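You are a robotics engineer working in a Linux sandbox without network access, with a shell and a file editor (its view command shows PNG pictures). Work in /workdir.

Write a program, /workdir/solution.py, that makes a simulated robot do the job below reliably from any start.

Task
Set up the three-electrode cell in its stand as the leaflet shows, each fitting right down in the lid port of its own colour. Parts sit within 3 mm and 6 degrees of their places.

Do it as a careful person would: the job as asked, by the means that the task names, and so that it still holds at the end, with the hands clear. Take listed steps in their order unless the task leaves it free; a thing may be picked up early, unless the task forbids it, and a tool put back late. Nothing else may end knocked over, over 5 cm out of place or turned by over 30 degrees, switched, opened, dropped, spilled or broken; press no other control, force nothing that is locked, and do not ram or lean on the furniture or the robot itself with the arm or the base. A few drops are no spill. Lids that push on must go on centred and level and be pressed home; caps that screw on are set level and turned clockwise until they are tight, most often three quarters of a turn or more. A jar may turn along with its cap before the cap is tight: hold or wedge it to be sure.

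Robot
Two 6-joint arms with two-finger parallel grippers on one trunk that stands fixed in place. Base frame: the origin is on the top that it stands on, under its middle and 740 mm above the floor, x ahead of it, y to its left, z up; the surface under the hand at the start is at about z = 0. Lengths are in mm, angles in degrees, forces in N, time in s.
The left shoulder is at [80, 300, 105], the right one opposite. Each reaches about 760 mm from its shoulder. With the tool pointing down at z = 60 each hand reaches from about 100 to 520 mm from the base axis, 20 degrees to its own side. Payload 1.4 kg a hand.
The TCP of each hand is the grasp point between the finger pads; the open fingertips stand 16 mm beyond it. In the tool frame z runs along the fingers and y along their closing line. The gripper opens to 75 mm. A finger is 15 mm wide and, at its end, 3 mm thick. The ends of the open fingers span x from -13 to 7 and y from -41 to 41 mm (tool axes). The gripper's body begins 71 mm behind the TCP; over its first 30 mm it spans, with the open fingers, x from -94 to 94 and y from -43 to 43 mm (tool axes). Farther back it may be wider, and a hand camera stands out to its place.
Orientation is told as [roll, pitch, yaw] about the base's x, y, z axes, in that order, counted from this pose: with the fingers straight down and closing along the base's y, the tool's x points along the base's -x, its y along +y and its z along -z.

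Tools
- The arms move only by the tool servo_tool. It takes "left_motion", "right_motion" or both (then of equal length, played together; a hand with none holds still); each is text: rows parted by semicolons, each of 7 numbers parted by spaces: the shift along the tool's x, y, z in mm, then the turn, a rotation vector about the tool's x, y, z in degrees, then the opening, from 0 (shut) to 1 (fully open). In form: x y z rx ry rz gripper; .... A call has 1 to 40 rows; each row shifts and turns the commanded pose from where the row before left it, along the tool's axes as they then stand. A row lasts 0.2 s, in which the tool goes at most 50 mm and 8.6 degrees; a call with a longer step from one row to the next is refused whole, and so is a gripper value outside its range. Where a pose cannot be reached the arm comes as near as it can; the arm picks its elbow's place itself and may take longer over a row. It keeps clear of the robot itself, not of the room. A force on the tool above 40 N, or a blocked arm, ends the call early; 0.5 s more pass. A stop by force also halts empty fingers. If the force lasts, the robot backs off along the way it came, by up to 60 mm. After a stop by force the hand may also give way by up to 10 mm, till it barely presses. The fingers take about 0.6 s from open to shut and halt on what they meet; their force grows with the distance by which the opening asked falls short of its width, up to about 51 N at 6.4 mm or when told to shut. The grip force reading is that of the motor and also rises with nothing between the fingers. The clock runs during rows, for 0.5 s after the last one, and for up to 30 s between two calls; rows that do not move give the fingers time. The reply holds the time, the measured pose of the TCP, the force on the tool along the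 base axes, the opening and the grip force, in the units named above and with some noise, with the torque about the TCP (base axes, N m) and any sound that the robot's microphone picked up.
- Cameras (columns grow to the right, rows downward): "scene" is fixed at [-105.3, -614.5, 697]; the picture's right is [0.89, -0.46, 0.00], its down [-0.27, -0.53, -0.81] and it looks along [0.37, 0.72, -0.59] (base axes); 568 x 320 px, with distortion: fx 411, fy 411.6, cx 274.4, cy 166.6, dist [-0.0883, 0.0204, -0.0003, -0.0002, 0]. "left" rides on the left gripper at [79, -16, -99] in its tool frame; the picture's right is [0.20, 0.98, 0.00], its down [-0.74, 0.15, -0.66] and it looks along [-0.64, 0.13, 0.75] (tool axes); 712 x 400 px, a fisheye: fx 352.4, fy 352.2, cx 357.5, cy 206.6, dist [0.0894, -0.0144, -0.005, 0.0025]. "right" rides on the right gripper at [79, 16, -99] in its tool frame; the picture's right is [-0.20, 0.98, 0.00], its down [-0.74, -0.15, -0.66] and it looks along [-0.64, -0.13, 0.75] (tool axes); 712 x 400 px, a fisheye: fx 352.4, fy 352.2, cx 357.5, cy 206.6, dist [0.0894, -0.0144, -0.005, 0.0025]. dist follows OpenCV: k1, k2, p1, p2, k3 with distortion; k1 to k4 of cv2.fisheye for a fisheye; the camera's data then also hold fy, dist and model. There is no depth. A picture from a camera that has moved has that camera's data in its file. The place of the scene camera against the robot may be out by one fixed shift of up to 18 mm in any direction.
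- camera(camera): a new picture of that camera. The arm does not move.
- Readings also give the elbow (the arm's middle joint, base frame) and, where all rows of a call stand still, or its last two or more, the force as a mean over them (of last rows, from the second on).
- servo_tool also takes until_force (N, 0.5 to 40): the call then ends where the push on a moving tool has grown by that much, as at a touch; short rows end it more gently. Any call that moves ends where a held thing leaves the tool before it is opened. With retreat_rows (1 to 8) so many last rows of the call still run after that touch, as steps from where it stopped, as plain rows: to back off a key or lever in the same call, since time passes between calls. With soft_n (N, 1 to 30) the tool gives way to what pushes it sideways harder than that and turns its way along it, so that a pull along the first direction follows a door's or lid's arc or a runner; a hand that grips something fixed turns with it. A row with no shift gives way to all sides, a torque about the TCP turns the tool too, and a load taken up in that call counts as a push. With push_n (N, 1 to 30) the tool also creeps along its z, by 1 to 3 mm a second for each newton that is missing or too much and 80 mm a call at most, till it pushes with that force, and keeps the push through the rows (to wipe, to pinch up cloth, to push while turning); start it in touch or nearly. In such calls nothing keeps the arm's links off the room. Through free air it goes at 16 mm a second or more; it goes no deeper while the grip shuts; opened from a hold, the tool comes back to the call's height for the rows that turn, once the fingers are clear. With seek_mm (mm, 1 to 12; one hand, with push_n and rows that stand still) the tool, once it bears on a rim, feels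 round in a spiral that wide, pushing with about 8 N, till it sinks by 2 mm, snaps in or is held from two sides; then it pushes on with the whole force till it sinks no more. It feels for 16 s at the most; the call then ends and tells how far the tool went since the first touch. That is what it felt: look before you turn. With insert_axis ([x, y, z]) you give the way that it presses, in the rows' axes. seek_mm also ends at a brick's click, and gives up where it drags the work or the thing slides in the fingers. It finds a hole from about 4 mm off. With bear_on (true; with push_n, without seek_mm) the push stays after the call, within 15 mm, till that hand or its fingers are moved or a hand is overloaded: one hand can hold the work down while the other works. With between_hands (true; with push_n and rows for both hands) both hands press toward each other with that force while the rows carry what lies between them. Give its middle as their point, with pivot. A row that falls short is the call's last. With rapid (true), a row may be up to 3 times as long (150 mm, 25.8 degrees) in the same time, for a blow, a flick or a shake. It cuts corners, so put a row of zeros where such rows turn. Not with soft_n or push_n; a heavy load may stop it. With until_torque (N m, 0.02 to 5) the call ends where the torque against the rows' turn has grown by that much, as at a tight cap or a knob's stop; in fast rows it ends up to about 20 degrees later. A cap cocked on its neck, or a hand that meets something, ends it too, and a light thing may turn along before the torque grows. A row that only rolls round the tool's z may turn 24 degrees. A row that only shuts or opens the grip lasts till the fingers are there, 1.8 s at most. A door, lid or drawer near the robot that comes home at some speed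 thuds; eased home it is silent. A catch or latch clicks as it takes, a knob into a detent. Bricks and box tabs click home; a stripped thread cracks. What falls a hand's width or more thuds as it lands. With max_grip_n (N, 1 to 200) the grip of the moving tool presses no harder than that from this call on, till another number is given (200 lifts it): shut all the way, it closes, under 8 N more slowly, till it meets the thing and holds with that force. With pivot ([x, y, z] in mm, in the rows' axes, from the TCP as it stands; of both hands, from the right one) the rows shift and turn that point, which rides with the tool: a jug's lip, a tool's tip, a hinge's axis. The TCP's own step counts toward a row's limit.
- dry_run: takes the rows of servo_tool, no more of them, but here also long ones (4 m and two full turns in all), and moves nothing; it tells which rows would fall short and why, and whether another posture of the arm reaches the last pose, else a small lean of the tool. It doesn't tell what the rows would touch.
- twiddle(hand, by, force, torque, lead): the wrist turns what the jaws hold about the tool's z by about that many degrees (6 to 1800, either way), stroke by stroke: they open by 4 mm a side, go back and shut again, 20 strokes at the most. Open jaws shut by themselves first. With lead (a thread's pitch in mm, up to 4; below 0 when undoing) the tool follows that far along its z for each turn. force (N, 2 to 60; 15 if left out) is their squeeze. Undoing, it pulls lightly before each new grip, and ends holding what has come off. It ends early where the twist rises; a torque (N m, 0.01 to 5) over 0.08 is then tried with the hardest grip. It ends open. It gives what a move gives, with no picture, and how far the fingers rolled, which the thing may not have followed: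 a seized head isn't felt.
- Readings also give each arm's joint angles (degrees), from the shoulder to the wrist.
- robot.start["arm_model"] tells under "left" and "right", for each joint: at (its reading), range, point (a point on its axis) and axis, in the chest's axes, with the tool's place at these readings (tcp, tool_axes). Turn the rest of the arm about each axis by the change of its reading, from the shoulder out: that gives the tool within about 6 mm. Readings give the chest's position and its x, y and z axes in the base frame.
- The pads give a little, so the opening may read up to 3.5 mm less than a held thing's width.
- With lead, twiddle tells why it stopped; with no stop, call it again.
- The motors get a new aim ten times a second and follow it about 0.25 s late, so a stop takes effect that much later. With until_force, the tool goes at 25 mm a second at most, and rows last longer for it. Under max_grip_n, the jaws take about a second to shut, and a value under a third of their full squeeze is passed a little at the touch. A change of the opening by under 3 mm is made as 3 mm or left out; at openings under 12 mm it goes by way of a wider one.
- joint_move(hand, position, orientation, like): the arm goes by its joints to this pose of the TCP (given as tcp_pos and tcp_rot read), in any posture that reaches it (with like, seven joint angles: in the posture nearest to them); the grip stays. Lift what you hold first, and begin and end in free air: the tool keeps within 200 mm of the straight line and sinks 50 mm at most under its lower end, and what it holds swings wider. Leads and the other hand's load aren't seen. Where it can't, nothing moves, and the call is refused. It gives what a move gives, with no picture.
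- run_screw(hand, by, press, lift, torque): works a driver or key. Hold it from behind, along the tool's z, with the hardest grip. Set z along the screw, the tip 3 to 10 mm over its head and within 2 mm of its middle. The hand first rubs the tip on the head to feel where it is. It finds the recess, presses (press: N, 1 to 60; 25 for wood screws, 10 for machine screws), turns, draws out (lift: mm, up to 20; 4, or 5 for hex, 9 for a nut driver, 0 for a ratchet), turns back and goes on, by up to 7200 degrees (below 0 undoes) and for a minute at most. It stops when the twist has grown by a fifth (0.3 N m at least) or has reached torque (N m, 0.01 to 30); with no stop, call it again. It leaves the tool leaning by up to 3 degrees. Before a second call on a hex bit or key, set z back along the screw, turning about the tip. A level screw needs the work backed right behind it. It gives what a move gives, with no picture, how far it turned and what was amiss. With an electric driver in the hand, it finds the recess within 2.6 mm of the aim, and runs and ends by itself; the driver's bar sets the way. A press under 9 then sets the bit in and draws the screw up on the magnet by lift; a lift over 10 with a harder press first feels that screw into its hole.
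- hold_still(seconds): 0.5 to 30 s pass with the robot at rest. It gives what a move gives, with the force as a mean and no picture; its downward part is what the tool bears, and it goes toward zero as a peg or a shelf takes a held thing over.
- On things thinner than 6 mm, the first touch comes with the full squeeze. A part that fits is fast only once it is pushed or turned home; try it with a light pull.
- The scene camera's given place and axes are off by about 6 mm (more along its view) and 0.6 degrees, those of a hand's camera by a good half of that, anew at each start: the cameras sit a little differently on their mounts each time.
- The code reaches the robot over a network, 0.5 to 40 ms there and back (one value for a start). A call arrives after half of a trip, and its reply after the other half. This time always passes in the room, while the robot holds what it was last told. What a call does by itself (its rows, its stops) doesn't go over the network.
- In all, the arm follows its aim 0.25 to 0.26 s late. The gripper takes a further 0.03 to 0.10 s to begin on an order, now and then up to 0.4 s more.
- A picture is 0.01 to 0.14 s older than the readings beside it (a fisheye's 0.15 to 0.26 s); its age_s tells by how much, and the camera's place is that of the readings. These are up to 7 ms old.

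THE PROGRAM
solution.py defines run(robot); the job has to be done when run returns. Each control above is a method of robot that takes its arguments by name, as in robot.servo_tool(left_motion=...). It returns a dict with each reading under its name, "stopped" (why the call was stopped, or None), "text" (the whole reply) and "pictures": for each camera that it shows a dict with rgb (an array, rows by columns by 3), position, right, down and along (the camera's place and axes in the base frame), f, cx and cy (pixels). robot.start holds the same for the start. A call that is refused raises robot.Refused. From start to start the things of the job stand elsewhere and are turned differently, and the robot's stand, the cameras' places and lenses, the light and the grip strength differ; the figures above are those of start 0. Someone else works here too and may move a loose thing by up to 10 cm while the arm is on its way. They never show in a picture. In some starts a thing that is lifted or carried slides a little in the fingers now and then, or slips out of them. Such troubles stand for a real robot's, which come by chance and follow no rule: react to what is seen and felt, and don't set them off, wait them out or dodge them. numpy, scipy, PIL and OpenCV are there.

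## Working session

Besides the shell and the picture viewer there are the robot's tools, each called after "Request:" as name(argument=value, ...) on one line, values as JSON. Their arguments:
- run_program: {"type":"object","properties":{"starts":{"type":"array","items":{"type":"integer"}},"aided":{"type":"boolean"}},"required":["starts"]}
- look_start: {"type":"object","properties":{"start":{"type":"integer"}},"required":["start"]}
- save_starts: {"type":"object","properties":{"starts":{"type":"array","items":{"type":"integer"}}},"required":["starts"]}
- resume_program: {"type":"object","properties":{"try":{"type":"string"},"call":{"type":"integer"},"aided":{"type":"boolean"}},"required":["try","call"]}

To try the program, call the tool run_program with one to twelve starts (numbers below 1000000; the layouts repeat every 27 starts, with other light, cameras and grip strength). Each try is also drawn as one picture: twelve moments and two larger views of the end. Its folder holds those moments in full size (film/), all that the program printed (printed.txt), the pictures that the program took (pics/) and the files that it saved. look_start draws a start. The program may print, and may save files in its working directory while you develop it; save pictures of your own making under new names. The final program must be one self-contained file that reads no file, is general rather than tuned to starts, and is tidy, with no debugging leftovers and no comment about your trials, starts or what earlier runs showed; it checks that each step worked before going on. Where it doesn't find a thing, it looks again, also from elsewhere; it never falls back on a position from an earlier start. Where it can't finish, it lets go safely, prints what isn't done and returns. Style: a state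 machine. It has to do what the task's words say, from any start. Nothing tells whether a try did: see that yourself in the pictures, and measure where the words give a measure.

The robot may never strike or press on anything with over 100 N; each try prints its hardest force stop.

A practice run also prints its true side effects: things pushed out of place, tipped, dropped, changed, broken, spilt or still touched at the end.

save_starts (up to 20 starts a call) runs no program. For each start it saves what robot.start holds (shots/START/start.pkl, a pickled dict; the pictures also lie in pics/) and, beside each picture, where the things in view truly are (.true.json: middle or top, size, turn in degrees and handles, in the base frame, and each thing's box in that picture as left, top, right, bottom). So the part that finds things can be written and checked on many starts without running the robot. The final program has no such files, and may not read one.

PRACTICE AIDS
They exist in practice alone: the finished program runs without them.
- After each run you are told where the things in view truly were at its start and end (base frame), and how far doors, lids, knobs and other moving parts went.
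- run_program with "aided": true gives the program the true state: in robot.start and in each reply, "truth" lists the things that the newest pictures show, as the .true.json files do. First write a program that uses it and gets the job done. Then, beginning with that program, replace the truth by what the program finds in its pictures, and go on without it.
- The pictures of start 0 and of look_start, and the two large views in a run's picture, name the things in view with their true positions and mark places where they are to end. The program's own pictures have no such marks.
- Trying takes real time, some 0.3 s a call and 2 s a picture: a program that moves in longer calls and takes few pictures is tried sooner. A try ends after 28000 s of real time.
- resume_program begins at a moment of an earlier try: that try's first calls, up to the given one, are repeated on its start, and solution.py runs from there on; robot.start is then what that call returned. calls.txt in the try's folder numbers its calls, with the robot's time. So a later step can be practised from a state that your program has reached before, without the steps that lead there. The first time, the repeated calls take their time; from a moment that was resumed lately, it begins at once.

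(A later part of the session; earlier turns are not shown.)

Request:
run_program(starts=[4073,4,5,13,7,0,9,17,22,25,12,2], aided=true)

```text
start 4073: the program ran to its end; ended at 79 s after 38 calls; force stops 0; side effects: none; picture: runs/036_start4073/film.png
truly, at the start (base frame, mm): cell stand middle [250.0, -259.0, 18.0], turned -103.0 degrees; glass cell middle [356.0, -127.0, 35.0], turned 70.0 degrees; cell lid middle [290.0, -25.0, 10.0], turned 177.0 degrees; port stopper middle [146.0, -490.0, 77.0], turned -86.0 degrees; gas tube middle [152.0, -569.0, 66.0], turned -86.0 degrees; counter electrode middle [141.0, -410.0, 73.0], turned -86.0 degrees; reference electrode middle [149.0, -529.0, 80.0], turned -86.0 degrees; working electrode middle [144.0, -450.0, 87.0], turned -86.0 degrees; leaflet middle [516.0, -312.0, 133.0], turned -90.0 degrees; box of nitrile gloves middle [610.0, 250.0, 33.0], turned -86.0 degrees; electrode holder middle [146.0, -490.0, 39.0], turned -86.0 degrees
truly, at the end (base frame, mm): cell stand middle [250.0, -259.0, 18.0], turned -103.0 degrees; glass cell middle [251.0, -258.0, 50.0], turned 45.0 degrees; cell lid middle [290.0, -25.0, 10.0], turned 177.0 degrees; port stopper middle [146.0, -490.0, 77.0], turned -86.0 degrees; gas tube middle [152.0, -569.0, 66.0], turned -86.0 degrees; counter electrode middle [141.0, -410.0, 73.0], turned -86.0 degrees; reference electrode middle [149.0, -529.0, 80.0], turned -86.0 degrees; working electrode middle [144.0, -450.0, 87.0], turned -86.0 degrees; leaflet middle [516.0, -312.0, 133.0], turned -90.0 degrees; electrode holder middle [146.0, -490.0, 39.0], turned -86.0 degrees
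todo ['lid', 'black', 'yellow', 'red', 'blue', 'green'] calls 38 pics 15 real 115 cpu 10 MB 662 {'ser': 74, 'cam': 28}

start 4: the program ran to its end; ended at 61 s after 25 calls; force stops 0; side effects: none; picture: runs/036_start4/film.png
truly, at the start (base frame, mm): cell stand middle [331.0, -220.0, 18.0], turned -84.0 degrees; glass cell middle [291.0, -36.0, 35.0], turned -31.0 degrees; cell lid middle [175.0, -35.0, 10.0], turned 12.0 degrees; port stopper middle [247.0, -461.0, 77.0], turned -72.0 degrees; counter electrode middle [222.0, -385.0, 73.0], turned -72.0 degrees; reference electrode middle [259.0, -499.0, 80.0], turned -72.0 degrees; working electrode middle [234.0, -423.0, 87.0], turned -72.0 degrees; electrode holder middle [247.0, -461.0, 39.0], turned -72.0 degrees; box of nitrile gloves middle [660.0, 300.0, 33.0], turned -86.0 degrees
truly, at the end (base frame, mm): cell stand middle [331.0, -220.0, 18.0], turned -84.0 degrees; glass cell middle [331.0, -221.0, 50.0], turned -84.0 degrees; cell lid middle [175.0, -35.0, 10.0], turned 12.0 degrees; counter electrode middle [222.0, -385.0, 73.0], turned -72.0 degrees; working electrode middle [234.0, -423.0, 87.0], turned -72.0 degrees; leaflet middle [605.0, -120.0, 133.0], turned -94.0 degrees; electrode holder middle [247.0, -461.0, 39.0], turned -72.0 degrees
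   LET GO ('cell', 'carry', 11) of 15 [333.2, -217.5, 130.6] [([331.0, -221.0, 50.0], 0)]
Setback: the right arm stopped short (test: let go).
todo ['lid', 'black', 'yellow', 'red', 'blue', 'green'] calls 24 pics 9 real 77 cpu 9 MB 444 {'ser': 45, 'cam': 19}

start 5: the program ran to its end; ended at 121 s after 53 calls; force stops 0; side effects: none; picture: runs/036_start5/film.png
truly, at the start (base frame, mm): cell stand middle [263.0, -325.0, 18.0], turned 22.0 degrees; glass cell middle [367.0, -134.0, 35.0], turned 5.0 degrees; port stopper middle [244.0, -572.0, 77.0], turned -111.0 degrees; gas tube middle [216.0, -647.0, 66.0], turned -111.0 degrees; counter electrode middle [272.0, -497.0, 73.0], turned -111.0 degrees; reference electrode middle [230.0, -609.0, 80.0], turned -111.0 degrees; working electrode middle [258.0, -534.0, 87.0], turned -111.0 degrees; leaflet middle [573.0, -243.0, 133.0], turned -79.0 degrees; box of nitrile gloves middle [660.0, 200.0, 33.0], turned -86.0 degrees; electrode holder middle [244.0, -572.0, 39.0], turned -111.0 degrees
truly, at the end (base frame, mm): cell stand middle [263.0, -325.0, 18.0], turned 22.0 degrees; glass cell middle [264.0, -325.0, 50.0], turned -56.0 degrees; cell lid middle [241.0, -48.0, 10.0], turned 8.0 degrees; port stopper middle [244.0, -572.0, 77.0], turned -111.0 degrees; gas tube middle [216.0, -647.0, 66.0], turned -111.0 degrees; counter electrode middle [272.0, -497.0, 73.0], turned -111.0 degrees; reference electrode middle [230.0, -609.0, 80.0], turned -111.0 degrees; working electrode middle [258.0, -534.0, 87.0], turned -111.0 degrees; electrode holder middle [244.0, -572.0, 39.0], turned -111.0 degrees; leaflet middle [573.0, -243.0, 133.0], turned -79.0 degrees
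   LET GO ('cell', 'carry', 11) of 16 [265.0, -323.7, 121.0] [([253.0, -332.0, 57.0], 59)]
Setback: the right arm stopped short (test: let go).
todo ['lid', 'black', 'yellow', 'red', 'blue', 'green'] calls 52 pics 18 real 160 cpu 16 MB 699 {'ser': 102, 'cam': 33}

start 13: the program ran to its end; ended at 121 s after 48 calls; force stops 0; side effects: none; picture: runs/036_start13/film.png
truly, at the start (base frame, mm): cell stand middle [134.0, 118.0, 18.0], turned 85.0 degrees; glass cell middle [261.0, 232.0, 35.0], turned 68.0 degrees; cell lid middle [353.0, 397.0, 10.0], turned -122.0 degrees; port stopper middle [257.0, -119.0, 77.0], turned -111.0 degrees; gas tube middle [229.0, -194.0, 66.0], turned -111.0 degrees; counter electrode middle [286.0, -45.0, 73.0], turned -111.0 degrees; reference electrode middle [243.0, -157.0, 80.0], turned -111.0 degrees; working electrode middle [272.0, -82.0, 87.0], turned -111.0 degrees; electrode holder middle [257.0, -119.0, 39.0], turned -111.0 degrees; leaflet middle [580.0, 96.0, 133.0], turned -108.0 degrees; lab bottle middle [660.0, -360.0, 68.0], turned -80.0 degrees; conical flask middle [660.0, -480.0, 73.0], turned -90.0 degrees; box of nitrile gloves middle [660.0, 600.0, 33.0], turned -86.0 degrees
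truly, at the end (base frame, mm): cell stand middle [134.0, 118.0, 18.0], turned 85.0 degrees; glass cell middle [134.0, 118.0, 50.0], turned -85.0 degrees; cell lid middle [353.0, 397.0, 10.0], turned -122.0 degrees; gas tube middle [229.0, -194.0, 66.0], turned -111.0 degrees; counter electrode middle [286.0, -45.0, 73.0], turned -111.0 degrees; working electrode middle [272.0, -82.0, 87.0], turned -111.0 degrees; electrode holder middle [257.0, -119.0, 39.0], turned -111.0 degrees; leaflet middle [580.0, 96.0, 133.0], turned -108.0 degrees
   LET GO ('cell', 'carry', 10) of 15 [122.6, 99.2, 135.2] [([123.0, 112.0, 57.0], 59)]
Setback: the left arm stopped short (test: let go).
todo ['lid', 'black', 'yellow', 'red', 'blue', 'green'] calls 47 pics 16 real 173 cpu 18 MB 654 {'ser': 112, 'cam': 29}

start 7: the program ran to its end; ended at 167 s after 65 calls; force stops 0; side effects: none; picture: runs/036_start7/film.png
truly, at the start (base frame, mm): cell stand middle [248.0, -237.0, 18.0], turned 152.0 degrees; glass cell middle [204.0, -101.0, 35.0], turned -117.0 degrees; cell lid middle [490.0, -58.0, 10.0], turned 36.0 degrees; port stopper middle [263.0, -487.0, 77.0], turned -122.0 degrees; gas tube middle [220.0, -555.0, 66.0], turned -122.0 degrees; counter electrode middle [306.0, -420.0, 73.0], turned -122.0 degrees; reference electrode middle [241.0, -521.0, 80.0], turned -122.0 degrees; working electrode middle [284.0, -454.0, 87.0], turned -122.0 degrees; electrode holder middle [263.0, -487.0, 39.0], turned -122.0 degrees; box of nitrile gloves middle [660.0, 200.0, 33.0], turned -86.0 degrees
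truly, at the end (base frame, mm): cell stand middle [248.0, -237.0, 18.0], turned 152.0 degrees; glass cell middle [248.0, -237.0, 50.0], turned -70.0 degrees; cell lid middle [490.0, -58.0, 10.0], turned 36.0 degrees; port stopper middle [263.0, -487.0, 77.0], turned -122.0 degrees; gas tube middle [220.0, -555.0, 66.0], turned -122.0 degrees; counter electrode middle [306.0, -420.0, 73.0], turned -122.0 degrees; reference electrode middle [241.0, -521.0, 80.0], turned -122.0 degrees; working electrode middle [284.0, -454.0, 87.0], turned -122.0 degrees; electrode holder middle [263.0, -487.0, 39.0], turned -122.0 degrees; leaflet middle [558.0, -369.0, 133.0], turned -84.0 degrees
   LET GO ('cell', 'carry', 7) of 14 [249.8, -237.4, 121.2] [([247.0, -254.0, 60.0], 60)]
Setback: the right arm stopped short (test: let go).
todo ['lid', 'black', 'yellow', 'red', 'blue', 'green'] calls 64 pics 24 real 235 cpu 31 MB 656 {'ser': 143, 'cam': 45}

start 0: the program ran to its end; ended at 119 s after 49 calls; force stops 0; side effects: none; picture: runs/036_start0/film.png
truly, at the start (base frame, mm): cell stand middle [293.0, 167.0, 18.0], turned -149.0 degrees; glass cell middle [370.0, 338.0, 35.0], turned 109.0 degrees; cell lid middle [352.0, 427.0, 10.0], turned 163.0 degrees; port stopper middle [137.0, -91.0, 77.0], turned -93.0 degrees; gas tube middle [134.0, -171.0, 66.0], turned -93.0 degrees; counter electrode middle [141.0, -11.0, 73.0], turned -93.0 degrees; reference electrode middle [136.0, -131.0, 80.0], turned -93.0 degrees; working electrode middle [139.0, -51.0, 87.0], turned -93.0 degrees; leaflet middle [536.0, 200.0, 133.0], turned -90.0 degrees; cap middle [610.0, -310.0, 129.0], turned -80.0 degrees; lab bottle middle [610.0, -310.0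, 68.0], turned -80.0 degrees; conical flask middle [610.0, -430.0, 73.0], turned -90.0 degrees; electrode holder middle [137.0, -91.0, 39.0], turned -93.0 degrees; box of nitrile gloves middle [610.0, 650.0, 33.0], turned -86.0 degrees
truly, at the end (base frame, mm): cell stand middle [293.0, 167.0, 18.0], turned -149.0 degrees; glass cell middle [293.0, 167.0, 50.0], turned 68.0 degrees; cell lid middle [352.0, 427.0, 10.0], turned 163.0 degrees; port stopper middle [137.0, -91.0, 77.0], turned -93.0 degrees; gas tube middle [134.0, -171.0, 66.0], turned -93.0 degrees; counter electrode middle [141.0, -11.0, 73.0], turned -93.0 degrees; reference electrode middle [136.0, -131.0, 80.0], turned -93.0 degrees; working electrode middle [139.0, -51.0, 87.0], turned -93.0 degrees; leaflet middle [536.0, 200.0, 133.0], turned -90.0 degrees; electrode holder middle [137.0, -91.0, 39.0], turned -93.0 degrees; cap middle [610.0, -310.0, 129.0], turned -80.0 degrees; lab bottle middle [610.0, -310.0, 68.0], turned -80.0 degrees
   LET GO ('cell', 'carry', 5) of 15 [320.1, 197.0, 121.8] [([363.0, 268.0, 35.0], 0)]
Setback: the left arm stopped short (test: let go).
Setback: the cell is not where it was.
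todo ['lid', 'black', 'yellow', 'red', 'blue', 'green'] calls 48 pics 17 real 156 cpu 19 MB 702 {'ser': 96, 'cam': 29}

start 9: the program ran to its end; ended at 241 s after 96 calls; force stops 0; side effects: none; picture: runs/036_start9/film.png
truly, at the start (base frame, mm): cell stand middle [236.0, 209.0, 18.0], turned -27.0 degrees; glass cell middle [171.0, 343.0, 35.0], turned 77.0 degrees; cell lid middle [195.0, 533.0, 10.0], turned 35.0 degrees; gas tube middle [227.0, -98.0, 66.0], turned -59.0 degrees; counter electrode middle [144.0, 38.0, 73.0], turned -59.0 degrees; reference electrode middle [206.0, -64.0, 80.0], turned -59.0 degrees; working electrode middle [165.0, 4.0, 87.0], turned -59.0 degrees; leaflet middle [601.0, 108.0, 133.0], turned -110.0 degrees; lab bottle middle [660.0, -260.0, 68.0], turned -80.0 degrees; conical flask middle [660.0, -380.0, 73.0], turned -90.0 degrees; electrode holder middle [186.0, -30.0, 39.0], turned -59.0 degrees
truly, at the end (base frame, mm): cell stand middle [236.0, 209.0, 18.0], turned -27.0 degrees; glass cell middle [237.0, 209.0, 50.0], turned -25.0 degrees; cell lid middle [195.0, 533.0, 10.0], turned 35.0 degrees; port stopper middle [186.0, -30.0, 77.0], turned -59.0 degrees; gas tube middle [227.0, -98.0, 66.0], turned -59.0 degrees; counter electrode middle [144.0, 38.0, 73.0], turned -59.0 degrees; reference electrode middle [206.0, -64.0, 80.0], turned -59.0 degrees; working electrode middle [165.0, 4.0, 87.0], turned -59.0 degrees; electrode holder middle [186.0, -30.0, 39.0], turned -59.0 degrees; leaflet middle [601.0, 108.0, 133.0], turned -110.0 degrees
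Setback: the cell is not where it was.
   TEXT 21 ["left hand out of reach, approached as far as the arm can: row 9 (row 9: the arm would meet the robot's body; short by 4.0 mm and 0.0 degrees)"]
Setback: the left arm stopped short (out of reach).
   LET GO ('cell', 'carry', 9) of 18 [232.1, 225.6, 124.2] [([252.0, 331.0, 29.0], 90)]
Setback: the left arm stopped short (test: let go).
Setback: the cell is not where it was.
todo ['lid', 'black', 'yellow', 'red', 'blue', 'green'] calls 95 pics 30 real 338 cpu 49 MB 727 {'ser': 219, 'cam': 54}

start 17: the program ran to its end; ended at 127 s after 49 calls; force stops 0; side effects: none; picture: runs/036_start17/film.png
truly, at the start (base frame, mm): cell stand middle [225.0, -234.0, 18.0], turned -57.0 degrees; glass cell middle [202.0, -50.0, 35.0], turned -111.0 degrees; cell lid middle [313.0, -67.0, 10.0], turned -12.0 degrees; gas tube middle [291.0, -539.0, 66.0], turned -90.0 degrees; counter electrode middle [292.0, -379.0, 73.0], turned -90.0 degrees; reference electrode middle [291.0, -499.0, 80.0], turned -90.0 degrees; working electrode middle [292.0, -419.0, 87.0], turned -90.0 degrees; electrode holder middle [291.0, -459.0, 39.0], turned -90.0 degrees; box of nitrile gloves middle [610.0, 250.0, 33.0], turned -86.0 degrees; leaflet middle [467.0, -371.0, 133.0], turned -92.0 degrees
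truly, at the end (base frame, mm): cell stand middle [225.0, -234.0, 18.0], turned -57.0 degrees; glass cell middle [225.0, -235.0, 50.0], turned -99.0 degrees; cell lid middle [313.0, -67.0, 10.0], turned -12.0 degrees; gas tube middle [291.0, -539.0, 66.0], turned -90.0 degrees; counter electrode middle [292.0, -379.0, 73.0], turned -90.0 degrees; reference electrode middle [291.0, -499.0, 80.0], turned -90.0 degrees; working electrode middle [292.0, -419.0, 87.0], turned -90.0 degrees; electrode holder middle [291.0, -459.0, 39.0], turned -90.0 degrees; leaflet middle [467.0, -371.0, 133.0], turned -92.0 degrees; box of nitrile gloves middle [610.0, 250.0, 33.0], turned -86.0 degrees
   LET GO ('cell', 'carry', 10) of 15 [224.7, -226.5, 128.9] [([223.0, -247.0, 57.0], 59)]
Setback: the right arm stopped short (test: let go).
todo ['lid', 'black', 'yellow', 'red', 'blue', 'green'] calls 48 pics 17 real 182 cpu 25 MB 732 {'ser': 107, 'cam': 35}

start 22: the program ran to its end; ended at 560 s after 177 calls; force stops 2, the hardest at 45 N; side effects: none; picture: runs/036_start22/film.png
truly, at the start (base frame, mm): cell stand middle [313.0, 234.0, 18.0], turned -145.0 degrees; glass cell middle [554.0, 248.0, 35.0], turned -27.0 degrees; cell lid middle [499.0, 337.0, 10.0], turned 105.0 degrees; port stopper middle [339.0, 81.0, 77.0], turned -130.0 degrees; gas tube middle [287.0, 20.0, 66.0], turned -130.0 degrees; counter electrode middle [390.0, 142.0, 73.0], turned -130.0 degrees; reference electrode middle [313.0, 50.0, 80.0], turned -130.0 degrees; working electrode middle [364.0, 111.0, 87.0], turned -130.0 degrees; cap middle [283.0, -368.0, 129.0], turned -125.0 degrees; lab bottle middle [283.0, -368.0, 68.0], turned -125.0 degrees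; electrode holder middle [339.0, 81.0, 39.0], turned -130.0 degrees; leaflet middle [564.0, 20.0, 133.0], turned -137.0 degrees; conical flask middle [198.0, -453.0, 73.0], turned -135.0 degrees
truly, at the end (base frame, mm): cell stand middle [313.0, 234.0, 18.0], turned -145.0 degrees; glass cell middle [382.0, 232.0, 50.0], turned -33.0 degrees; cell lid middle [499.0, 337.0, 10.0], turned 105.0 degrees; port stopper middle [339.0, 81.0, 77.0], turned -130.0 degrees; gas tube middle [287.0, 20.0, 66.0], turned -130.0 degrees; counter electrode middle [390.0, 142.0, 73.0], turned -130.0 degrees; reference electrode middle [313.0, 50.0, 80.0], turned -130.0 degrees; working electrode middle [364.0, 111.0, 87.0], turned -130.0 degrees; cap middle [283.0, -368.0, 129.0], turned -125.0 degrees; lab bottle middle [283.0, -368.0, 68.0], turned -125.0 degrees; conical flask middle [198.0, -453.0, 73.0], turned -135.0 degrees; electrode holder middle [339.0, 81.0, 39.0], turned -130.0 degrees; leaflet middle [564.0, 20.0, 133.0], turned -137.0 degrees
ached as far as the arm can: row 1 (row 1: joint 4 at its end (1 is at the shoulder); short by 18.0 mm and 2.0 degrees)']
   TEXT 159 ['right hand out of reach, approached as far as the arm can: row 1 (row 1: joint 4 at its end (1 is at the shoulder); short by 14.0 mm and 7.0 degrees)']
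   TEXT 160 ['right hand out of reach, approached as far as the arm can: row 1 (row 1: joint 4 at its end (1 is at the shoulder); short by 12.0 mm and 4.0 degrees)']
   TEXT 161 ['right hand out of reach, approached as far as the arm can: row 1 (row 1: joint 4 at its end (1 is at the shoulder); short by 15.0 mm and 4.0 degrees)']
   TEXT 162 ['right hand out of reach, approached as far as the arm can: row 1 (row 1: joint 4 at its end (1 is at the shoulder); short by 13.0 mm and 4.0 degrees)']
   TEXT 163 ['right hand out of reach, approached as far as the arm can: row 1 (row 1: joint 4 at its end (1 is at the shoulder); short by 8.0 mm and 4.0 degrees)']
   TEXT 165 ['right hand out of reach, approached as far as the arm can: row 1 (row 1: joint 4 at its end (1 is at the shoulder); short by 14.0 mm and 5.0 degrees)']
   TEXT 166 ['right hand out of reach, approached as far as the arm can: row 1 (row 1: joint 4 at its end (1 is at the shoulder); short by 14.0 mm and 4.0 degrees)']
   TEXT 167 ['right hand out of reach, approached as far as the arm can: row 1 (row 1: joint 4 at its end (1 is at the shoulder); short by 16.0 mm and 4.0 degrees)']
   TEXT 168 ['right hand out of reach, approached as far as the arm can: row 1 (row 1: joint 4 at its end (1 is at the shoulder); short by 16.0 mm and 4.0 degrees)']
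   TEXT 169 ['right hand out of reach, approached as far as the arm can: row 1 (row 1: joint 4 at its end (1 is at the shoulder); short by 14.0 mm and 5.0 degrees)']
Setback: the cell is not to be found.
   TEXT 174 ['right hand out of reach, approached as far as the arm can: row 1 (row 1: joint 4 at its end (1 is at the shoulder); short by 14.0 mm and 5.0 degrees)']
   TEXT 175 ['right hand out of reach, approached as far as the arm can: row 1 (row 1: joint 4 at its end (1 is at the shoulder); short by 1.0 mm and 4.0 degrees)']
   TEXT 176 ['right hand out of reach, approached as far as the arm can: row 1 (row 1: joint 4 at its end (1 is at the shoulder); short by 14.0 mm and 3.0 degrees)']
Not done: cell, lid, black, yellow, red, blue, green.
todo ['cell', 'lid', 'black', 'yellow', 'red', 'blue', 'green'] calls 176 pics 49 real 794 cpu 245 MB 453 {'ser': 439, 'cam': 85}

start 25: the program ran to its end; ended at 435 s after 106 calls; force stops 0; side effects: none; picture: runs/036_start25/film.png
truly, at the start (base frame, mm): cell stand middle [259.0, -272.0, 18.0], turned -8.0 degrees; glass cell middle [315.0, -137.0, 35.0], turned -44.0 degrees; cell lid middle [53.0, -116.0, 10.0], turned -51.0 degrees; counter electrode middle [241.0, -419.0, 73.0], turned -122.0 degrees; reference electrode middle [178.0, -521.0, 80.0], turned -122.0 degrees; working electrode middle [220.0, -453.0, 87.0], turned -122.0 degrees; leaflet middle [540.0, -270.0, 133.0], turned -78.0 degrees; box of nitrile gloves middle [610.0, 250.0, 33.0], turned -86.0 degrees; electrode holder middle [199.0, -487.0, 39.0], turned -122.0 degrees
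truly, at the end (base frame, mm): cell stand middle [259.0, -272.0, 18.0], turned -8.0 degrees; glass cell middle [251.0, -284.0, 57.0], turned -64.0 degrees; cell lid middle [53.0, -116.0, 10.0], turned -51.0 degrees; port stopper middle [199.0, -487.0, 77.0], turned -122.0 degrees; gas tube middle [156.0, -555.0, 66.0], turned -122.0 degrees; counter electrode middle [241.0, -419.0, 73.0], turned -122.0 degrees; reference electrode middle [178.0, -521.0, 80.0], turned -122.0 degrees; working electrode middle [220.0, -453.0, 87.0], turned -122.0 degrees; electrode holder middle [199.0, -487.0, 39.0], turned -122.0 degrees; leaflet middle [540.0, -270.0, 133.0], turned -78.0 degrees; box of nitrile gloves middle [610.0, 250.0, 33.0], turned -86.0 degrees
   LET GO ('cell', 'carry', 8) of 13 [259.7, -271.6, 124.2] [([251.0, -284.0, 57.0], 53)]
Setback: the right arm stopped short (test: let go).
Setback: the cell is not where it was.
Setback: the cell is not where it was.
Setback: the cell is not to be found.
Setback: the cell is not to be found.
Not done: cell, lid, black, yellow, red, blue, green.
todo ['cell', 'lid', 'black', 'yellow', 'red', 'blue', 'green'] calls 105 pics 41 real 589 cpu 183 MB 458 {'ser': 307, 'cam': 75}

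start 12: the program ran to its end; ended at 60 s after 25 calls; force stops 0; side effects: none; picture: runs/036_start12/film.png
truly, at the start (base frame, mm): cell stand middle [284.0, -316.0, 18.0], turned 19.0 degrees; glass cell middle [280.0, -172.0, 35.0], turned 152.0 degrees; cell lid middle [178.0, -59.0, 10.0], turned -80.0 degrees; port stopper middle [292.0, -552.0, 77.0], turned -73.0 degrees; gas tube middle [315.0, -628.0, 66.0], turned -73.0 degrees; counter electrode middle [269.0, -475.0, 73.0], turned -73.0 degrees; reference electrode middle [304.0, -590.0, 80.0], turned -73.0 degrees; working electrode middle [281.0, -514.0, 87.0], turned -76.0 degrees; electrode holder middle [292.0, -552.0, 39.0], turned -73.0 degrees; box of nitrile gloves middle [660.0, 200.0, 33.0], turned -86.0 degrees
truly, at the end (base frame, mm): cell stand middle [284.0, -316.0, 18.0], turned 19.0 degrees; glass cell middle [284.0, -316.0, 50.0], turned 127.0 degrees; port stopper middle [292.0, -552.0, 77.0], turned -73.0 degrees; gas tube middle [315.0, -628.0, 66.0], turned -73.0 degrees; counter electrode middle [269.0, -475.0, 73.0], turned -73.0 degrees; reference electrode middle [304.0, -590.0, 80.0], turned -73.0 degrees; working electrode middle [281.0, -514.0, 87.0], turned -76.0 degrees; electrode holder middle [292.0, -552.0, 39.0], turned -73.0 degrees; leaflet middle [592.0, -392.0, 133.0], turned -100.0 degrees
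   LET GO ('cell', 'carry', 10) of 12 [283.4, -314.1, 118.5] [([284.0, -316.0, 50.0], 0)]
Setback: the right arm stopped short (test: let go).
todo ['lid', 'black', 'yellow', 'red', 'blue', 'green'] calls 24 pics 9 real 81 cpu 9 MB 406 {'ser': 45, 'cam': 20}

start 2: the program ran to its end; ended at 173 s after 77 calls; force stops 0; side effects: none; picture: runs/036_start2/film.png
truly, at the start (base frame, mm): cell stand middle [230.0, 159.0, 18.0], turned 130.0 degrees; glass cell middle [234.0, 329.0, 35.0], turned -68.0 degrees; cell lid middle [366.0, 405.0, 10.0], turned -14.0 degrees; port stopper middle [143.0, -88.0, 77.0], turned -71.0 degrees; gas tube middle [169.0, -164.0, 66.0], turned -71.0 degrees; counter electrode middle [117.0, -13.0, 73.0], turned -71.0 degrees; reference electrode middle [156.0, -126.0, 80.0], turned -71.0 degrees; working electrode middle [130.0, -51.0, 87.0], turned -71.0 degrees; cap middle [610.0, -310.0, 129.0], turned -80.0 degrees; lab bottle middle [610.0, -310.0, 68.0], turned -80.0 degrees; leaflet middle [560.0, 115.0, 133.0], turned -96.0 degrees; conical flask middle [610.0, -430.0, 73.0], turned -90.0 degrees; electrode holder middle [143.0, -88.0, 39.0], turned -71.0 degrees; box of nitrile gloves middle [610.0, 650.0, 33.0], turned -86.0 degrees
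truly, at the end (base frame, mm): cell stand middle [230.0, 159.0, 18.0], turned 130.0 degrees; glass cell middle [267.0, 298.0, 28.0], turned -95.0 degrees; cell lid middle [366.0, 405.0, 10.0], turned -14.0 degrees; port stopper middle [143.0, -88.0, 77.0], turned -71.0 degrees; counter electrode middle [117.0, -13.0, 73.0], turned -71.0 degrees; reference electrode middle [156.0, -126.0, 80.0], turned -71.0 degrees; working electrode middle [130.0, -51.0, 87.0], turned -71.0 degrees; leaflet middle [560.0, 115.0, 133.0], turned -96.0 degrees; electrode holder middle [143.0, -88.0, 39.0], turned -71.0 degrees; cap middle [610.0, -310.0, 129.0], turned -80.0 degrees; conical flask middle [610.0, -430.0, 73.0], turned -90.0 degrees; lab bottle middle [610.0, -310.0, 68.0], turned -80.0 degrees
(out of reach).
   TEXT 62 ["left hand out of reach, approached as far as the arm can: row 1 (row 1: the arm would meet the robot's body; short by 6.0 mm and 0.0 degrees)"]
Setback: the left arm stopped short (out of reach).
   TEXT 63 ["left hand out of reach, approached as far as the arm can: row 1 (row 1: the arm would meet the robot's body; short by 5.0 mm and 0.0 degrees)"]
Setback: the left arm stopped short (out of reach).
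   TEXT 64 ["left hand out of reach, approached as far as the arm can: row 1 (row 1: the arm would meet the robot's body; short by 5.0 mm and 0.0 degrees)"]
Setback: the left arm stopped short (out of reach).
   TEXT 65 ["left hand out of reach, approached as far as the arm can: row 1 (row 1: the arm would meet the robot's body; short by 5.0 mm and 0.0 degrees)"]
Setback: the left arm stopped short (out of reach).
   TEXT 66 ["left hand out of reach, approached as far as the arm can: row 1 (row 1: the arm would meet the robot's body; short by 5.0 mm and 0.0 degrees)"]
Setback: the left arm stopped short (out of reach).
   TEXT 67 ["left hand out of reach, approached as far as the arm can: row 1 (row 1: the arm would meet the robot's body; short by 5.0 mm and 0.0 degrees)"]
Setback: the left arm stopped short (out of reach).
   TEXT 68 ["left hand out of reach, approached as far as the arm can: row 1 (row 1: the arm would meet the robot's body; short by 5.0 mm and 0.0 degrees)"]
Setback: the left arm stopped short (out of reach).
   TEXT 69 ["left hand out of reach, approached as far as the arm can: row 1 (row 1: the arm would meet the robot's body; short by 5.0 mm and 0.0 degrees)"]
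Setback: the left arm stopped short (out of reach).
   TEXT 72 ["left hand out of reach, approached as far as the arm can: row 3 (row 3: the arm would meet the robot's body; short by 6.0 mm and 0.0 degrees)"]
   TEXT 73 ["left hand out of reach, approached as far as the arm can: row 1 (row 1: the arm would meet the robot's body; short by 10.0 mm and 5.0 degrees)"]
   TEXT 74 ["left hand out of reach, approached as far as the arm can: row 1 (row 1: the arm would meet the robot's body; short by 11.0 mm and 6.0 degrees)"]
   TEXT 75 ["left hand out of reach, approached as far as the arm can: row 1 (row 1: the arm would meet the robot's body; short by 8.0 mm and 4.0 degrees)"]
Not done: cell, lid, black, yellow, red, blue, green.
todo ['cell', 'lid', 'black', 'yellow', 'red', 'blue', 'green'] calls 76 pics 16 real 234 cpu 33 MB 737 {'ser': 154, 'cam': 29}
```

```bash
cd /workdir; ls runs | tail -5; wc -l src/*.py; md5sum solution.py /tmp/final_034.py; ls dev | head -80
```

```text
036_start4
036_start4073
036_start5
036_start7
036_start9
   114 src/10_geometry.py
   287 src/20_arm.py
   115 src/30_room.py
   114 src/40_view.py
   230 src/45_shapes.py
   167 src/50_fit.py
   122 src/55_model.py
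   272 src/60_eyes.py
   206 src/70_plan.py
   550 src/80_job.py
  2177 total
46141456a55aacae82242bd36e8e595c  solution.py
fdee02e469c249c4fdc0412e6e3fee22  /tmp/final_034.py
an1.py
ana.py
base0.py
build.py
cal.py
cal2.py
cam.py
e1.py
ed.py
edge.py
fing.py
fing2.py
geo.py
geo2.py
kin.py
lib.py
m2.py
m3.py
model.py
mont.py
off.py
plantest.py
plantest2.py
plantest3.py
plot.py
raw.py
refine.py
replay.py
replay2.py
same.py
same2.py
slid.py
summ.py
t1.py
t10.py
t11.py
t12.py
t13.py
t14.py
t15.py
t16.py
t17.py
t18.py
t19.py
t2.py
t20.py
t21.py
t22.py
t23.py
t24.py
t25.py
t26.py
t27.py
t28.py
t29.py
t3.py
t30.py
t31.py
t4.py
t40.py
t41.py
t42.py
t43.py
t44.py
t45.py
t46.py
t47.py
t48.py
t49.py
t5.py
t50.py
t51.py
t52.py
t53.py
t6.py
t7.py
t8.py
t9.py
tab.py
tr.py
```

```bash
cd /workdir; cat src/20_arm.py
```

```text
# ---------------------------------------------------------------- the arms

# From each joint to the next, the joints' axes, and which of the seven readings they are.
LINKS = np.array([[0, 0, 0], [20, 0, 105], [0, 0, 264], [-60, 0, 245], [0, 0, 74], [0, 0, 0.]])
AXES = (2, 1, 1, 1, 0, 2)
USED = [0, 1, 3, 4, 5, 6]
TOOL = np.array([44.1, 0, 166.3])
OPEN = 75.0
RUN_UP = 18
WRIST_LAG = 0.09
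DRAG_PER_LOAD = np.array([0, 0.4, 0, 0.7, 1.5, 0])
# The links as balls: x, y, z, radius.
LINK_BALLS = {
    0: [(0, 0, 35, 48), (20, 0, 105, 50)],
    1: [(0, 0, z, 40) for z in (60, 110, 160, 210)] + [(0, 0, 264, 46)],
    2: [(-60, 0, z, 38) for z in (40, 90, 140, 190, 245)],
    3: [(-35, 0, 35, 36), (-60, 0, 74, 42)],
}
# Cuts through a finger: z, near x, far x, thickness.
FINGER = np.array([[16, 6.7, -5.5, 2.8], [8, 7.2, -11.6, 3.9], [0, 7.6, -17.8, 5], [-10, 8, -25.4, 7.5],
                   [-22, 9, -35, 13], [-38, 10, -50, 20], [-58, 12, -75, 28]])
# Link, centre and mass in kg.
MASSES = ((1, (0, 0, 130), 1.2), (2, (-50, 0, 130), 1.0), (3, (-40, 0, 60), 0.45), (5, (0, 0, 70), 0.9))

# What sets the true arm apart from its readings: the base's pose, the joints' zeros, their play and their give under
# load, the camera's seat, and a rest in the joints and at the tool that changes as the arm moves.
BASE, ZERO, PLAY, GIVE, SEAT, REST = (slice(k, k + 6) for k in range(0, 36, 6))
STRAY = slice(36, 39)
ERROR_UNITS = np.r_[UNITS, [RAD] * 18, UNITS, [RAD] * 6, 1, 1, 1]
ERROR_MEAN = ERROR_UNITS * np.r_[0, 0, 0, 0, -0.9, 0, [0] * 6, 0, 0.3, 0, 0.25, 0.2, 0,
                                 0, 0.04, 0.06, 0.3, 0.4, 0, [0] * 15]
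ERROR_SIGMA = ERROR_UNITS * np.r_[20, 20, 12, 0.5, 0.6, 0.3, 1.2, 0.8, 1.2, 3.5, 3, 3, 0, 0.15, 0.1, 0.15, 0.15, 0.2,
                                  0, 0.05, 0.1, 0.4, 0.4, 0.4, 1.8, 1.8, 4.2, 0.35, 0.35, 0.35,
                                  0.1, 0.1, 0.12, 0.2, 0.2, 0.2, 0.6, 0.6, 0.6]


class Arm:
    """One arm: its kinematics, its shape, and moves that make up for the friction of its joints."""

    def __init__(self, robot, side):
        self.robot, self.side, self.other = robot, side, None
        model = robot.start["arm_model"][side]
        self.mirror = model["axis"][0][2]
        self.base = np.array(model["point"][0]) * [1, 1, 0]
        ends = (np.array(model["range"])[USED].T - [0, 0, 0, 0, 90, 0]) * RAD
        ends[:, [0, 4, 5]] *= self.mirror
        self.ends = np.sort(ends, 0)
        self.low = np.maximum(self.ends[0], np.array([-115, -50, 32, -180, -180, -180]) * RAD)
        self.high = np.minimum(self.ends[1], np.array([115, 180, 180, 180, 180, 180]) * RAD)
        self.read(robot.start)
        self.mount = inv(self.tcp) @ camera_pose(robot.start["pictures"][side])
        self.error = ERROR_MEAN.copy()
        self.aim = self.tcp
        self.opening = min(self.width / OPEN, 1)
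        self.sag = np.zeros(6)
        self.drag = np.array([0.45, 0.32, 0.85, 0.52, 0.55, 0.65]) * RAD
        self.doubt = np.tile(np.diag([0.5, 0.2]) ** 2, (6, 1, 1))

    def read(self, reply):
        """Takes over the readings of a reply."""
        self.reply = reply #DEV
        self.tcp = shift(reply[self.side + "_tcp_pos"])
        rotation = Rotation.from_euler("xyz", reply[self.side + "_tcp_rot"], degrees=True)
        self.tcp[:3, :3] = rotation.as_matrix() * [-1, 1, -1]
        joints = (np.array(reply[self.side + "_joint angles"])[USED] - [0, 0, 0, 0, 90, 0]) * RAD
        joints[[0, 4, 5]] *= self.mirror
        solved = self.ik(self.tcp)
        self.q = solved if np.abs(solved - joints).max() < RAD else joints
        self.width = reply[self.side + "_gripper_width"]
        self.force = np.array(reply[self.side + "_contact_force"]) #DEV

    def frames(self, q):
        """The frames of the six links and of the tool, as the readings have them."""
        M, out = shift(self.base), []
        for j in range(6):
            M = M @ shift(LINKS[j]) @ turn(AXES[j], q[..., j])
            out.append(M)
        return out + [M @ shift(TOOL)]

    def fk(self, q):
        return self.frames(q)[-1]

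    def load(self, q):
        """The torque of the arm's weight on each joint, in N m."""
        frames, load = self.frames(q), np.zeros(q.shape)
        for link, centre, mass in MASSES:
            at = apply(frames[link], [centre])[..., 0, :]
            for j in range(1, link + 1):
                lever, axis = at - frames[j][..., :3, 3], frames[j][..., :3, AXES[j]]
                load[..., j] += 0.00981 * mass * (lever[..., 0] * axis[..., 1] - lever[..., 1] * axis[..., 0])
        return load

    def true_frames(self, q, error=None):
        """Where the links and the tool really are at the readings q."""
        error = self.error if error is None else error
        load = self.load(q)
        bent = q + error[..., ZERO] + error[..., REST]
        bent = bent + error[..., PLAY] * np.tanh(load / 0.1) + error[..., GIVE] * load
        seat = shift(self.base + error[..., STRAY]) @ small(error[..., BASE]) @ shift(-self.base)
        return [seat @ M for M in self.frames(bent)]

    def hand(self, q=None):
        """Where the tool really is, now or at the readings q."""
        return self.true_frames(self.q if q is None else q)[-1]

    def lens_seat(self, error=None):
        """The camera's pose in the tool frame."""
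        return self.mount @ small((self.error if error is None else error)[..., SEAT])

    def solve(self, T):
        """The readings at which the tool really is at T."""
        aim = T
        for _ in range(4):
            q = self.ik(aim)
            aim = aim @ inv(self.hand(np.nan_to_num(q))) @ T
        return np.where(np.isnan(q), q, self.ik(aim))

    def ik(self, T):
        """Joint angles with the elbow up; NaN where the pose is out of reach."""
        R = T[..., :3, :3]
        wrist = T[..., :3, 3] - R @ TOOL - self.base
        pan = np.arctan2(wrist[..., 1], wrist[..., 0])
        R = turn(2, -pan)[..., :3, :3] @ R
        pitch = np.arctan2(R[..., 0, 2], R[..., 2, 2]) % (2 * np.pi)
        u = norm(wrist[..., :2]) - LINKS[1, 0] - LINKS[4, 2] * np.sin(pitch)
        v = wrist[..., 2] - LINKS[1, 2] - LINKS[4, 2] * np.cos(pitch)
        a, b = norm(LINKS[2:4])
        with np.errstate(invalid="ignore"):
            bend = np.arccos((u * u + v * v - a * a - b * b) / (2 * a * b))
        shoulder = np.arctan2(u, v) - np.arctan2(b * np.sin(bend), a + b * np.cos(bend))
        elbow = bend - np.arctan2(LINKS[3, 0], LINKS[3, 2])
        return np.stack([pan, shoulder, elbow, pitch - shoulder - elbow, -np.arcsin(np.clip(R[..., 1, 2], -1, 1)),
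                         np.arctan2(R[..., 1, 0], R[..., 1, 1])], -1)

    def spare(self, q):
        """How far the joints are from their ends, in degrees, and the wrist from coming over the base."""
        pitch = np.cumsum(q[..., 1:4], -1)
        radius = LINKS[1, 0] + np.sin(pitch) @ LINKS[2:5, 2] + np.cos(pitch) @ LINKS[2:5, 0]
        spare = np.minimum(np.minimum(q - self.low, self.high - q).min(-1) / RAD, (radius - 70) / 3)
        return np.nan_to_num(spare, nan=-99)

    def hand_balls(self, width):
        """The gripper as balls (x, y, z, radius) in the tool frame."""
        balls = [(-44, 0, z, 35) for z in (-170, -140, -110)]
        balls += [(x, y, -80, 21) for x in (-72, -44, -16) for y in (-28, 0, 28)]
        eye = self.mount[:3, 3]
        balls += [(*(eye + k * ([-15, 0, -125] - eye)), r) for k, r in ((0, 19), (0.3, 12), (0.55, 12), (0.8, 12))]
        for z, near, far, thick in FINGER:
            r = thick / 2
            for x in np.linspace(near - r, far + r, 2 if z > 10 else 3):
                balls += [(x, side * (width / 2 + r), min(z, 16 - r), r) for side in (-1, 1)]
        return np.array(balls, float)

    def balls(self, frames, in_hand):
        """The links and the balls that ride with the tool, in the base frame: centres and radii."""
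        groups = [(frames[j], np.array(b, float)) for j, b in LINK_BALLS.items()] + [(frames[-1], in_hand)]
        return (np.concatenate([apply(M, b[:, :3]) for M, b in groups], -2),
                np.concatenate([b[:, 3] for _, b in groups]))

    def hides(self, q, points, eyes, with_hand=True):
        """Which points the arm at the readings q hides from their eyes."""
        frames = self.true_frames(q)
        balls = self.hand_balls(self.width)
        centres, radii = self.balls(frames, balls[(balls[:, 3] > 8) & with_hand])
        way, to = (points - eyes)[:, None], centres - eyes[:, None]
        t = np.clip((way * to).sum(-1) / (way * way).sum(-1), 0, 1)
        hidden = (norm(t[..., None] * way - to) < radii).any(1)
        x, y, z = apply(inv(frames[-1]), points[:, None] - unit(way) * np.arange(1, 110, 2)[:, None]).T
        near, far, thick = (np.interp(-z, -FINGER[:, 0], FINGER[:, k]) for k in (1, 2, 3))
        inside = (z < 17) & (z > -75) & (x < near + 1) & (x > far - 1)
        inside &= np.abs(np.abs(y) - (self.width + thick) / 2 - 1) < thick / 2 + 0.5
        return hidden | inside.any(0) & with_hand

    def play(self, poses, **options):
        """Sends commanded poses, one to a row, or to several where the step is too long for one."""
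        poses = np.concatenate([self.aim[None], poses])
        steps = unsmall(inv(poses[:-1]) @ poses[1:]) / UNITS
        pieces = np.maximum(norm(steps[:, :3]) // 48, norm(steps[:, 3:]) // 8.4).astype(int)
        poses = np.concatenate([between(a, b, n + 2)[1:] for a, b, n in zip(poses, poses[1:], pieces)])
        for first in range(0, len(poses), 40):
            chunk = np.concatenate([self.aim[None], poses[first:first + 40]])
            steps = unsmall(inv(chunk[:-1]) @ chunk[1:]) / UNITS
            rows = "; ".join(" ".join("%.4f" % v for v in (*step, self.opening)) for step in steps)
            try:
                reply = self.robot.servo_tool(**{self.side + "_motion": rows}, **options)
            except self.robot.Refused as refusal:
                raise Trouble("a move of the %s arm was refused (%s)" % (self.side, refusal))
            self.read(reply)
            if norm(reply[self.other.side + "_tcp_pos"] - self.other.tcp[:3, 3]) > 0.8:
                self.other.read(reply)
            self.aim = chunk[-1]
            if reply["stopped"] or "out of reach" in reply["text"]:
                self.aim = self.fk(self.q + self.sag)
                self.doubt[:, 0, 0] += 0.5
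                raise Trouble("the %s arm stopped short (%s)" % (self.side, reply["stopped"] or "out of reach"))

    def paced(self, path, speed, dwell=0):
        """Rows along a dense line of joint angles at speed (mm/s), easing in and out, with dwell more at each point."""
        poses = self.fk(path)
        steps = unsmall(inv(poses[:-1]) @ poses[1:])
        rows = np.maximum(norm(steps[:, :3]) / (0.2 * speed), norm(steps[:, 3:]) / (min(7.5, 0.1 * speed) * RAD))
        along = np.r_[0, np.cumsum(rows + dwell + 1e-9)]
        count = int(np.ceil(along[-1]))
        pace = np.r_[0.35, 0.7, np.ones(count - 2), 0.7, 0.35] if count > 2 else np.ones(count)
        return np.transpose([np.interp(np.cumsum(pace) / pace.sum() * along[-1], along, joint) for joint in path.T])

    def follow(self, path, speed, free=True):
        """Runs along a dense line of joint angles and rests at its end. Each joint is led by its friction, and the
        slow wrist by its lag. A move that ends in free air teaches what the friction is."""
        start, goal = self.q, path[-1]
        path = np.vstack([start, path])
        edge, lead = start.copy(), np.zeros_like(path)
        for k in range(1, len(path)):
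            moved = np.abs(path[k] - edge) > 0.06 * RAD
            lead[k] = np.where(moved, np.sign(path[k] - edge), lead[k - 1])
            edge = np.where(moved, path[k], edge)
        if speed < 50:
            lead = np.where(lead != 0, lead, lead[np.argmax(lead != 0, 0), np.arange(6)])
        lead *= 1 + DRAG_PER_LOAD * np.abs(self.load(path))
        push = path + lead * self.drag
        if speed < 50:
            rows = [push[0], self.paced(push, speed)]
        else:
            ways = unit(np.diff(path, axis=0))
            rows = [self.paced(push, speed, 1.5 * norm(np.diff(ways, axis=0, prepend=ways[:1])))]
        rows = np.vstack(rows + [push[-1]] * 3 + [goal])
        rows[:-1, 3:] += WRIST_LAG / 0.2 * np.diff(rows[:, 3:], axis=0)
        self.play(self.fk(np.clip(rows + self.sag, self.ends[0] + 0.3 * RAD, self.ends[1] - 0.3 * RAD)))
        if free:
            self.learn(goal - self.q, lead[-1], np.abs(goal - start).max() / RAD)

    def learn(self, miss, way, travel):
        """Updates each joint's sag and friction from what it missed its goal by."""
        for j in np.flatnonzero(way):
            self.doubt[j] += np.diag([0.055 ** 2 + min(0.007 * travel, 0.2) ** 2, 0.01 ** 2])
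            h = np.array([1, way[j]])
            gain = self.doubt[j] @ h / (h @ self.doubt[j] @ h + 0.3 ** 2)
            self.doubt[j] -= np.outer(gain, h @ self.doubt[j])
            change = gain * np.clip(miss[j], -1.5 * RAD, 1.5 * RAD)
            self.sag[j] += change[0]
            self.drag[j] = np.clip(self.drag[j] + change[1], 0.05 * RAD, 2 * RAD)

    def slide(self, T, speed, free=True):
        """Takes the tool along a straight line to the true pose T."""
        here = self.hand()
        step = unsmall(inv(here) @ T) / UNITS
        path = self.solve(between(here, T, int(max(norm(step[:3]) / 3, norm(step[3:]))) + 2)[1:])
        if self.spare(path).min() < min(self.spare(self.q), 0) - 2:
            raise Trouble("the %s arm cannot reach there" % self.side)
        self.follow(path, speed, free)

    def stroke(self, T, point, axis, beyond=0):
        """Backs off against axis and runs in again, so that a point on the tool comes to rest where the tool at T has
        it, or passes there and goes on beyond. Joints start with a jerk, so each gets a run-up or is left alone."""
        line = self.solve(shift(np.r_[-RUN_UP, np.linspace(0, beyond, 6)][:, None] * axis) @ T)
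        if self.spare(line).min() < -2:
            raise Trouble("the %s arm cannot reach there" % self.side)
        goal, run = line[1].copy(), line[1] - line[0]
        tip = self.hand(goal + np.vstack([np.zeros(6), 1e-4 * np.eye(6)])) @ shift(point)
        J = (unsmall(inv(tip[0]) @ tip[1:]) * [1, 1, 1, 25, 25, 25]).T / 1e-4
        idle = np.abs(run) < 0.25 * RAD
        for still in (idle, idle & (np.arange(6) > 3), idle & False):
            change = np.where(still, self.q - goal, 0)
            change[~still] = np.linalg.lstsq(J[:, ~still], -J @ change, rcond=1e-3)[0]
            if norm(J @ change) < 0.35:
                break
        goal += change
        run = np.where(still, 0, np.where(idle, 1, np.sign(run)) * np.maximum(np.abs(run), RAD))
        path = goal - np.linspace(1, 0, 9)[1:, None] * run
        if beyond:
            path = np.vstack([path, goal + np.where(idle, 0, line[2:] - line[1])])
        self.follow(np.linspace(self.q, goal - run, 6)[1:], 60)
        self.follow(path, 25, free=not beyond)

    def grip(self, width, force=200):
        """Sets the jaws and waits for them."""
        self.opening = min(width / OPEN, 1)
        self.play(np.array([self.aim] * (8 if width == 0 else 4)), max_grip_n=force)


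def camera_pose(picture):
    u, _, vt = np.linalg.svd(np.array([picture["right"], picture["down"], picture["along"]], float).T)
    M = shift(picture["position"])
    M[:3, :3] = u @ vt
    return M
```

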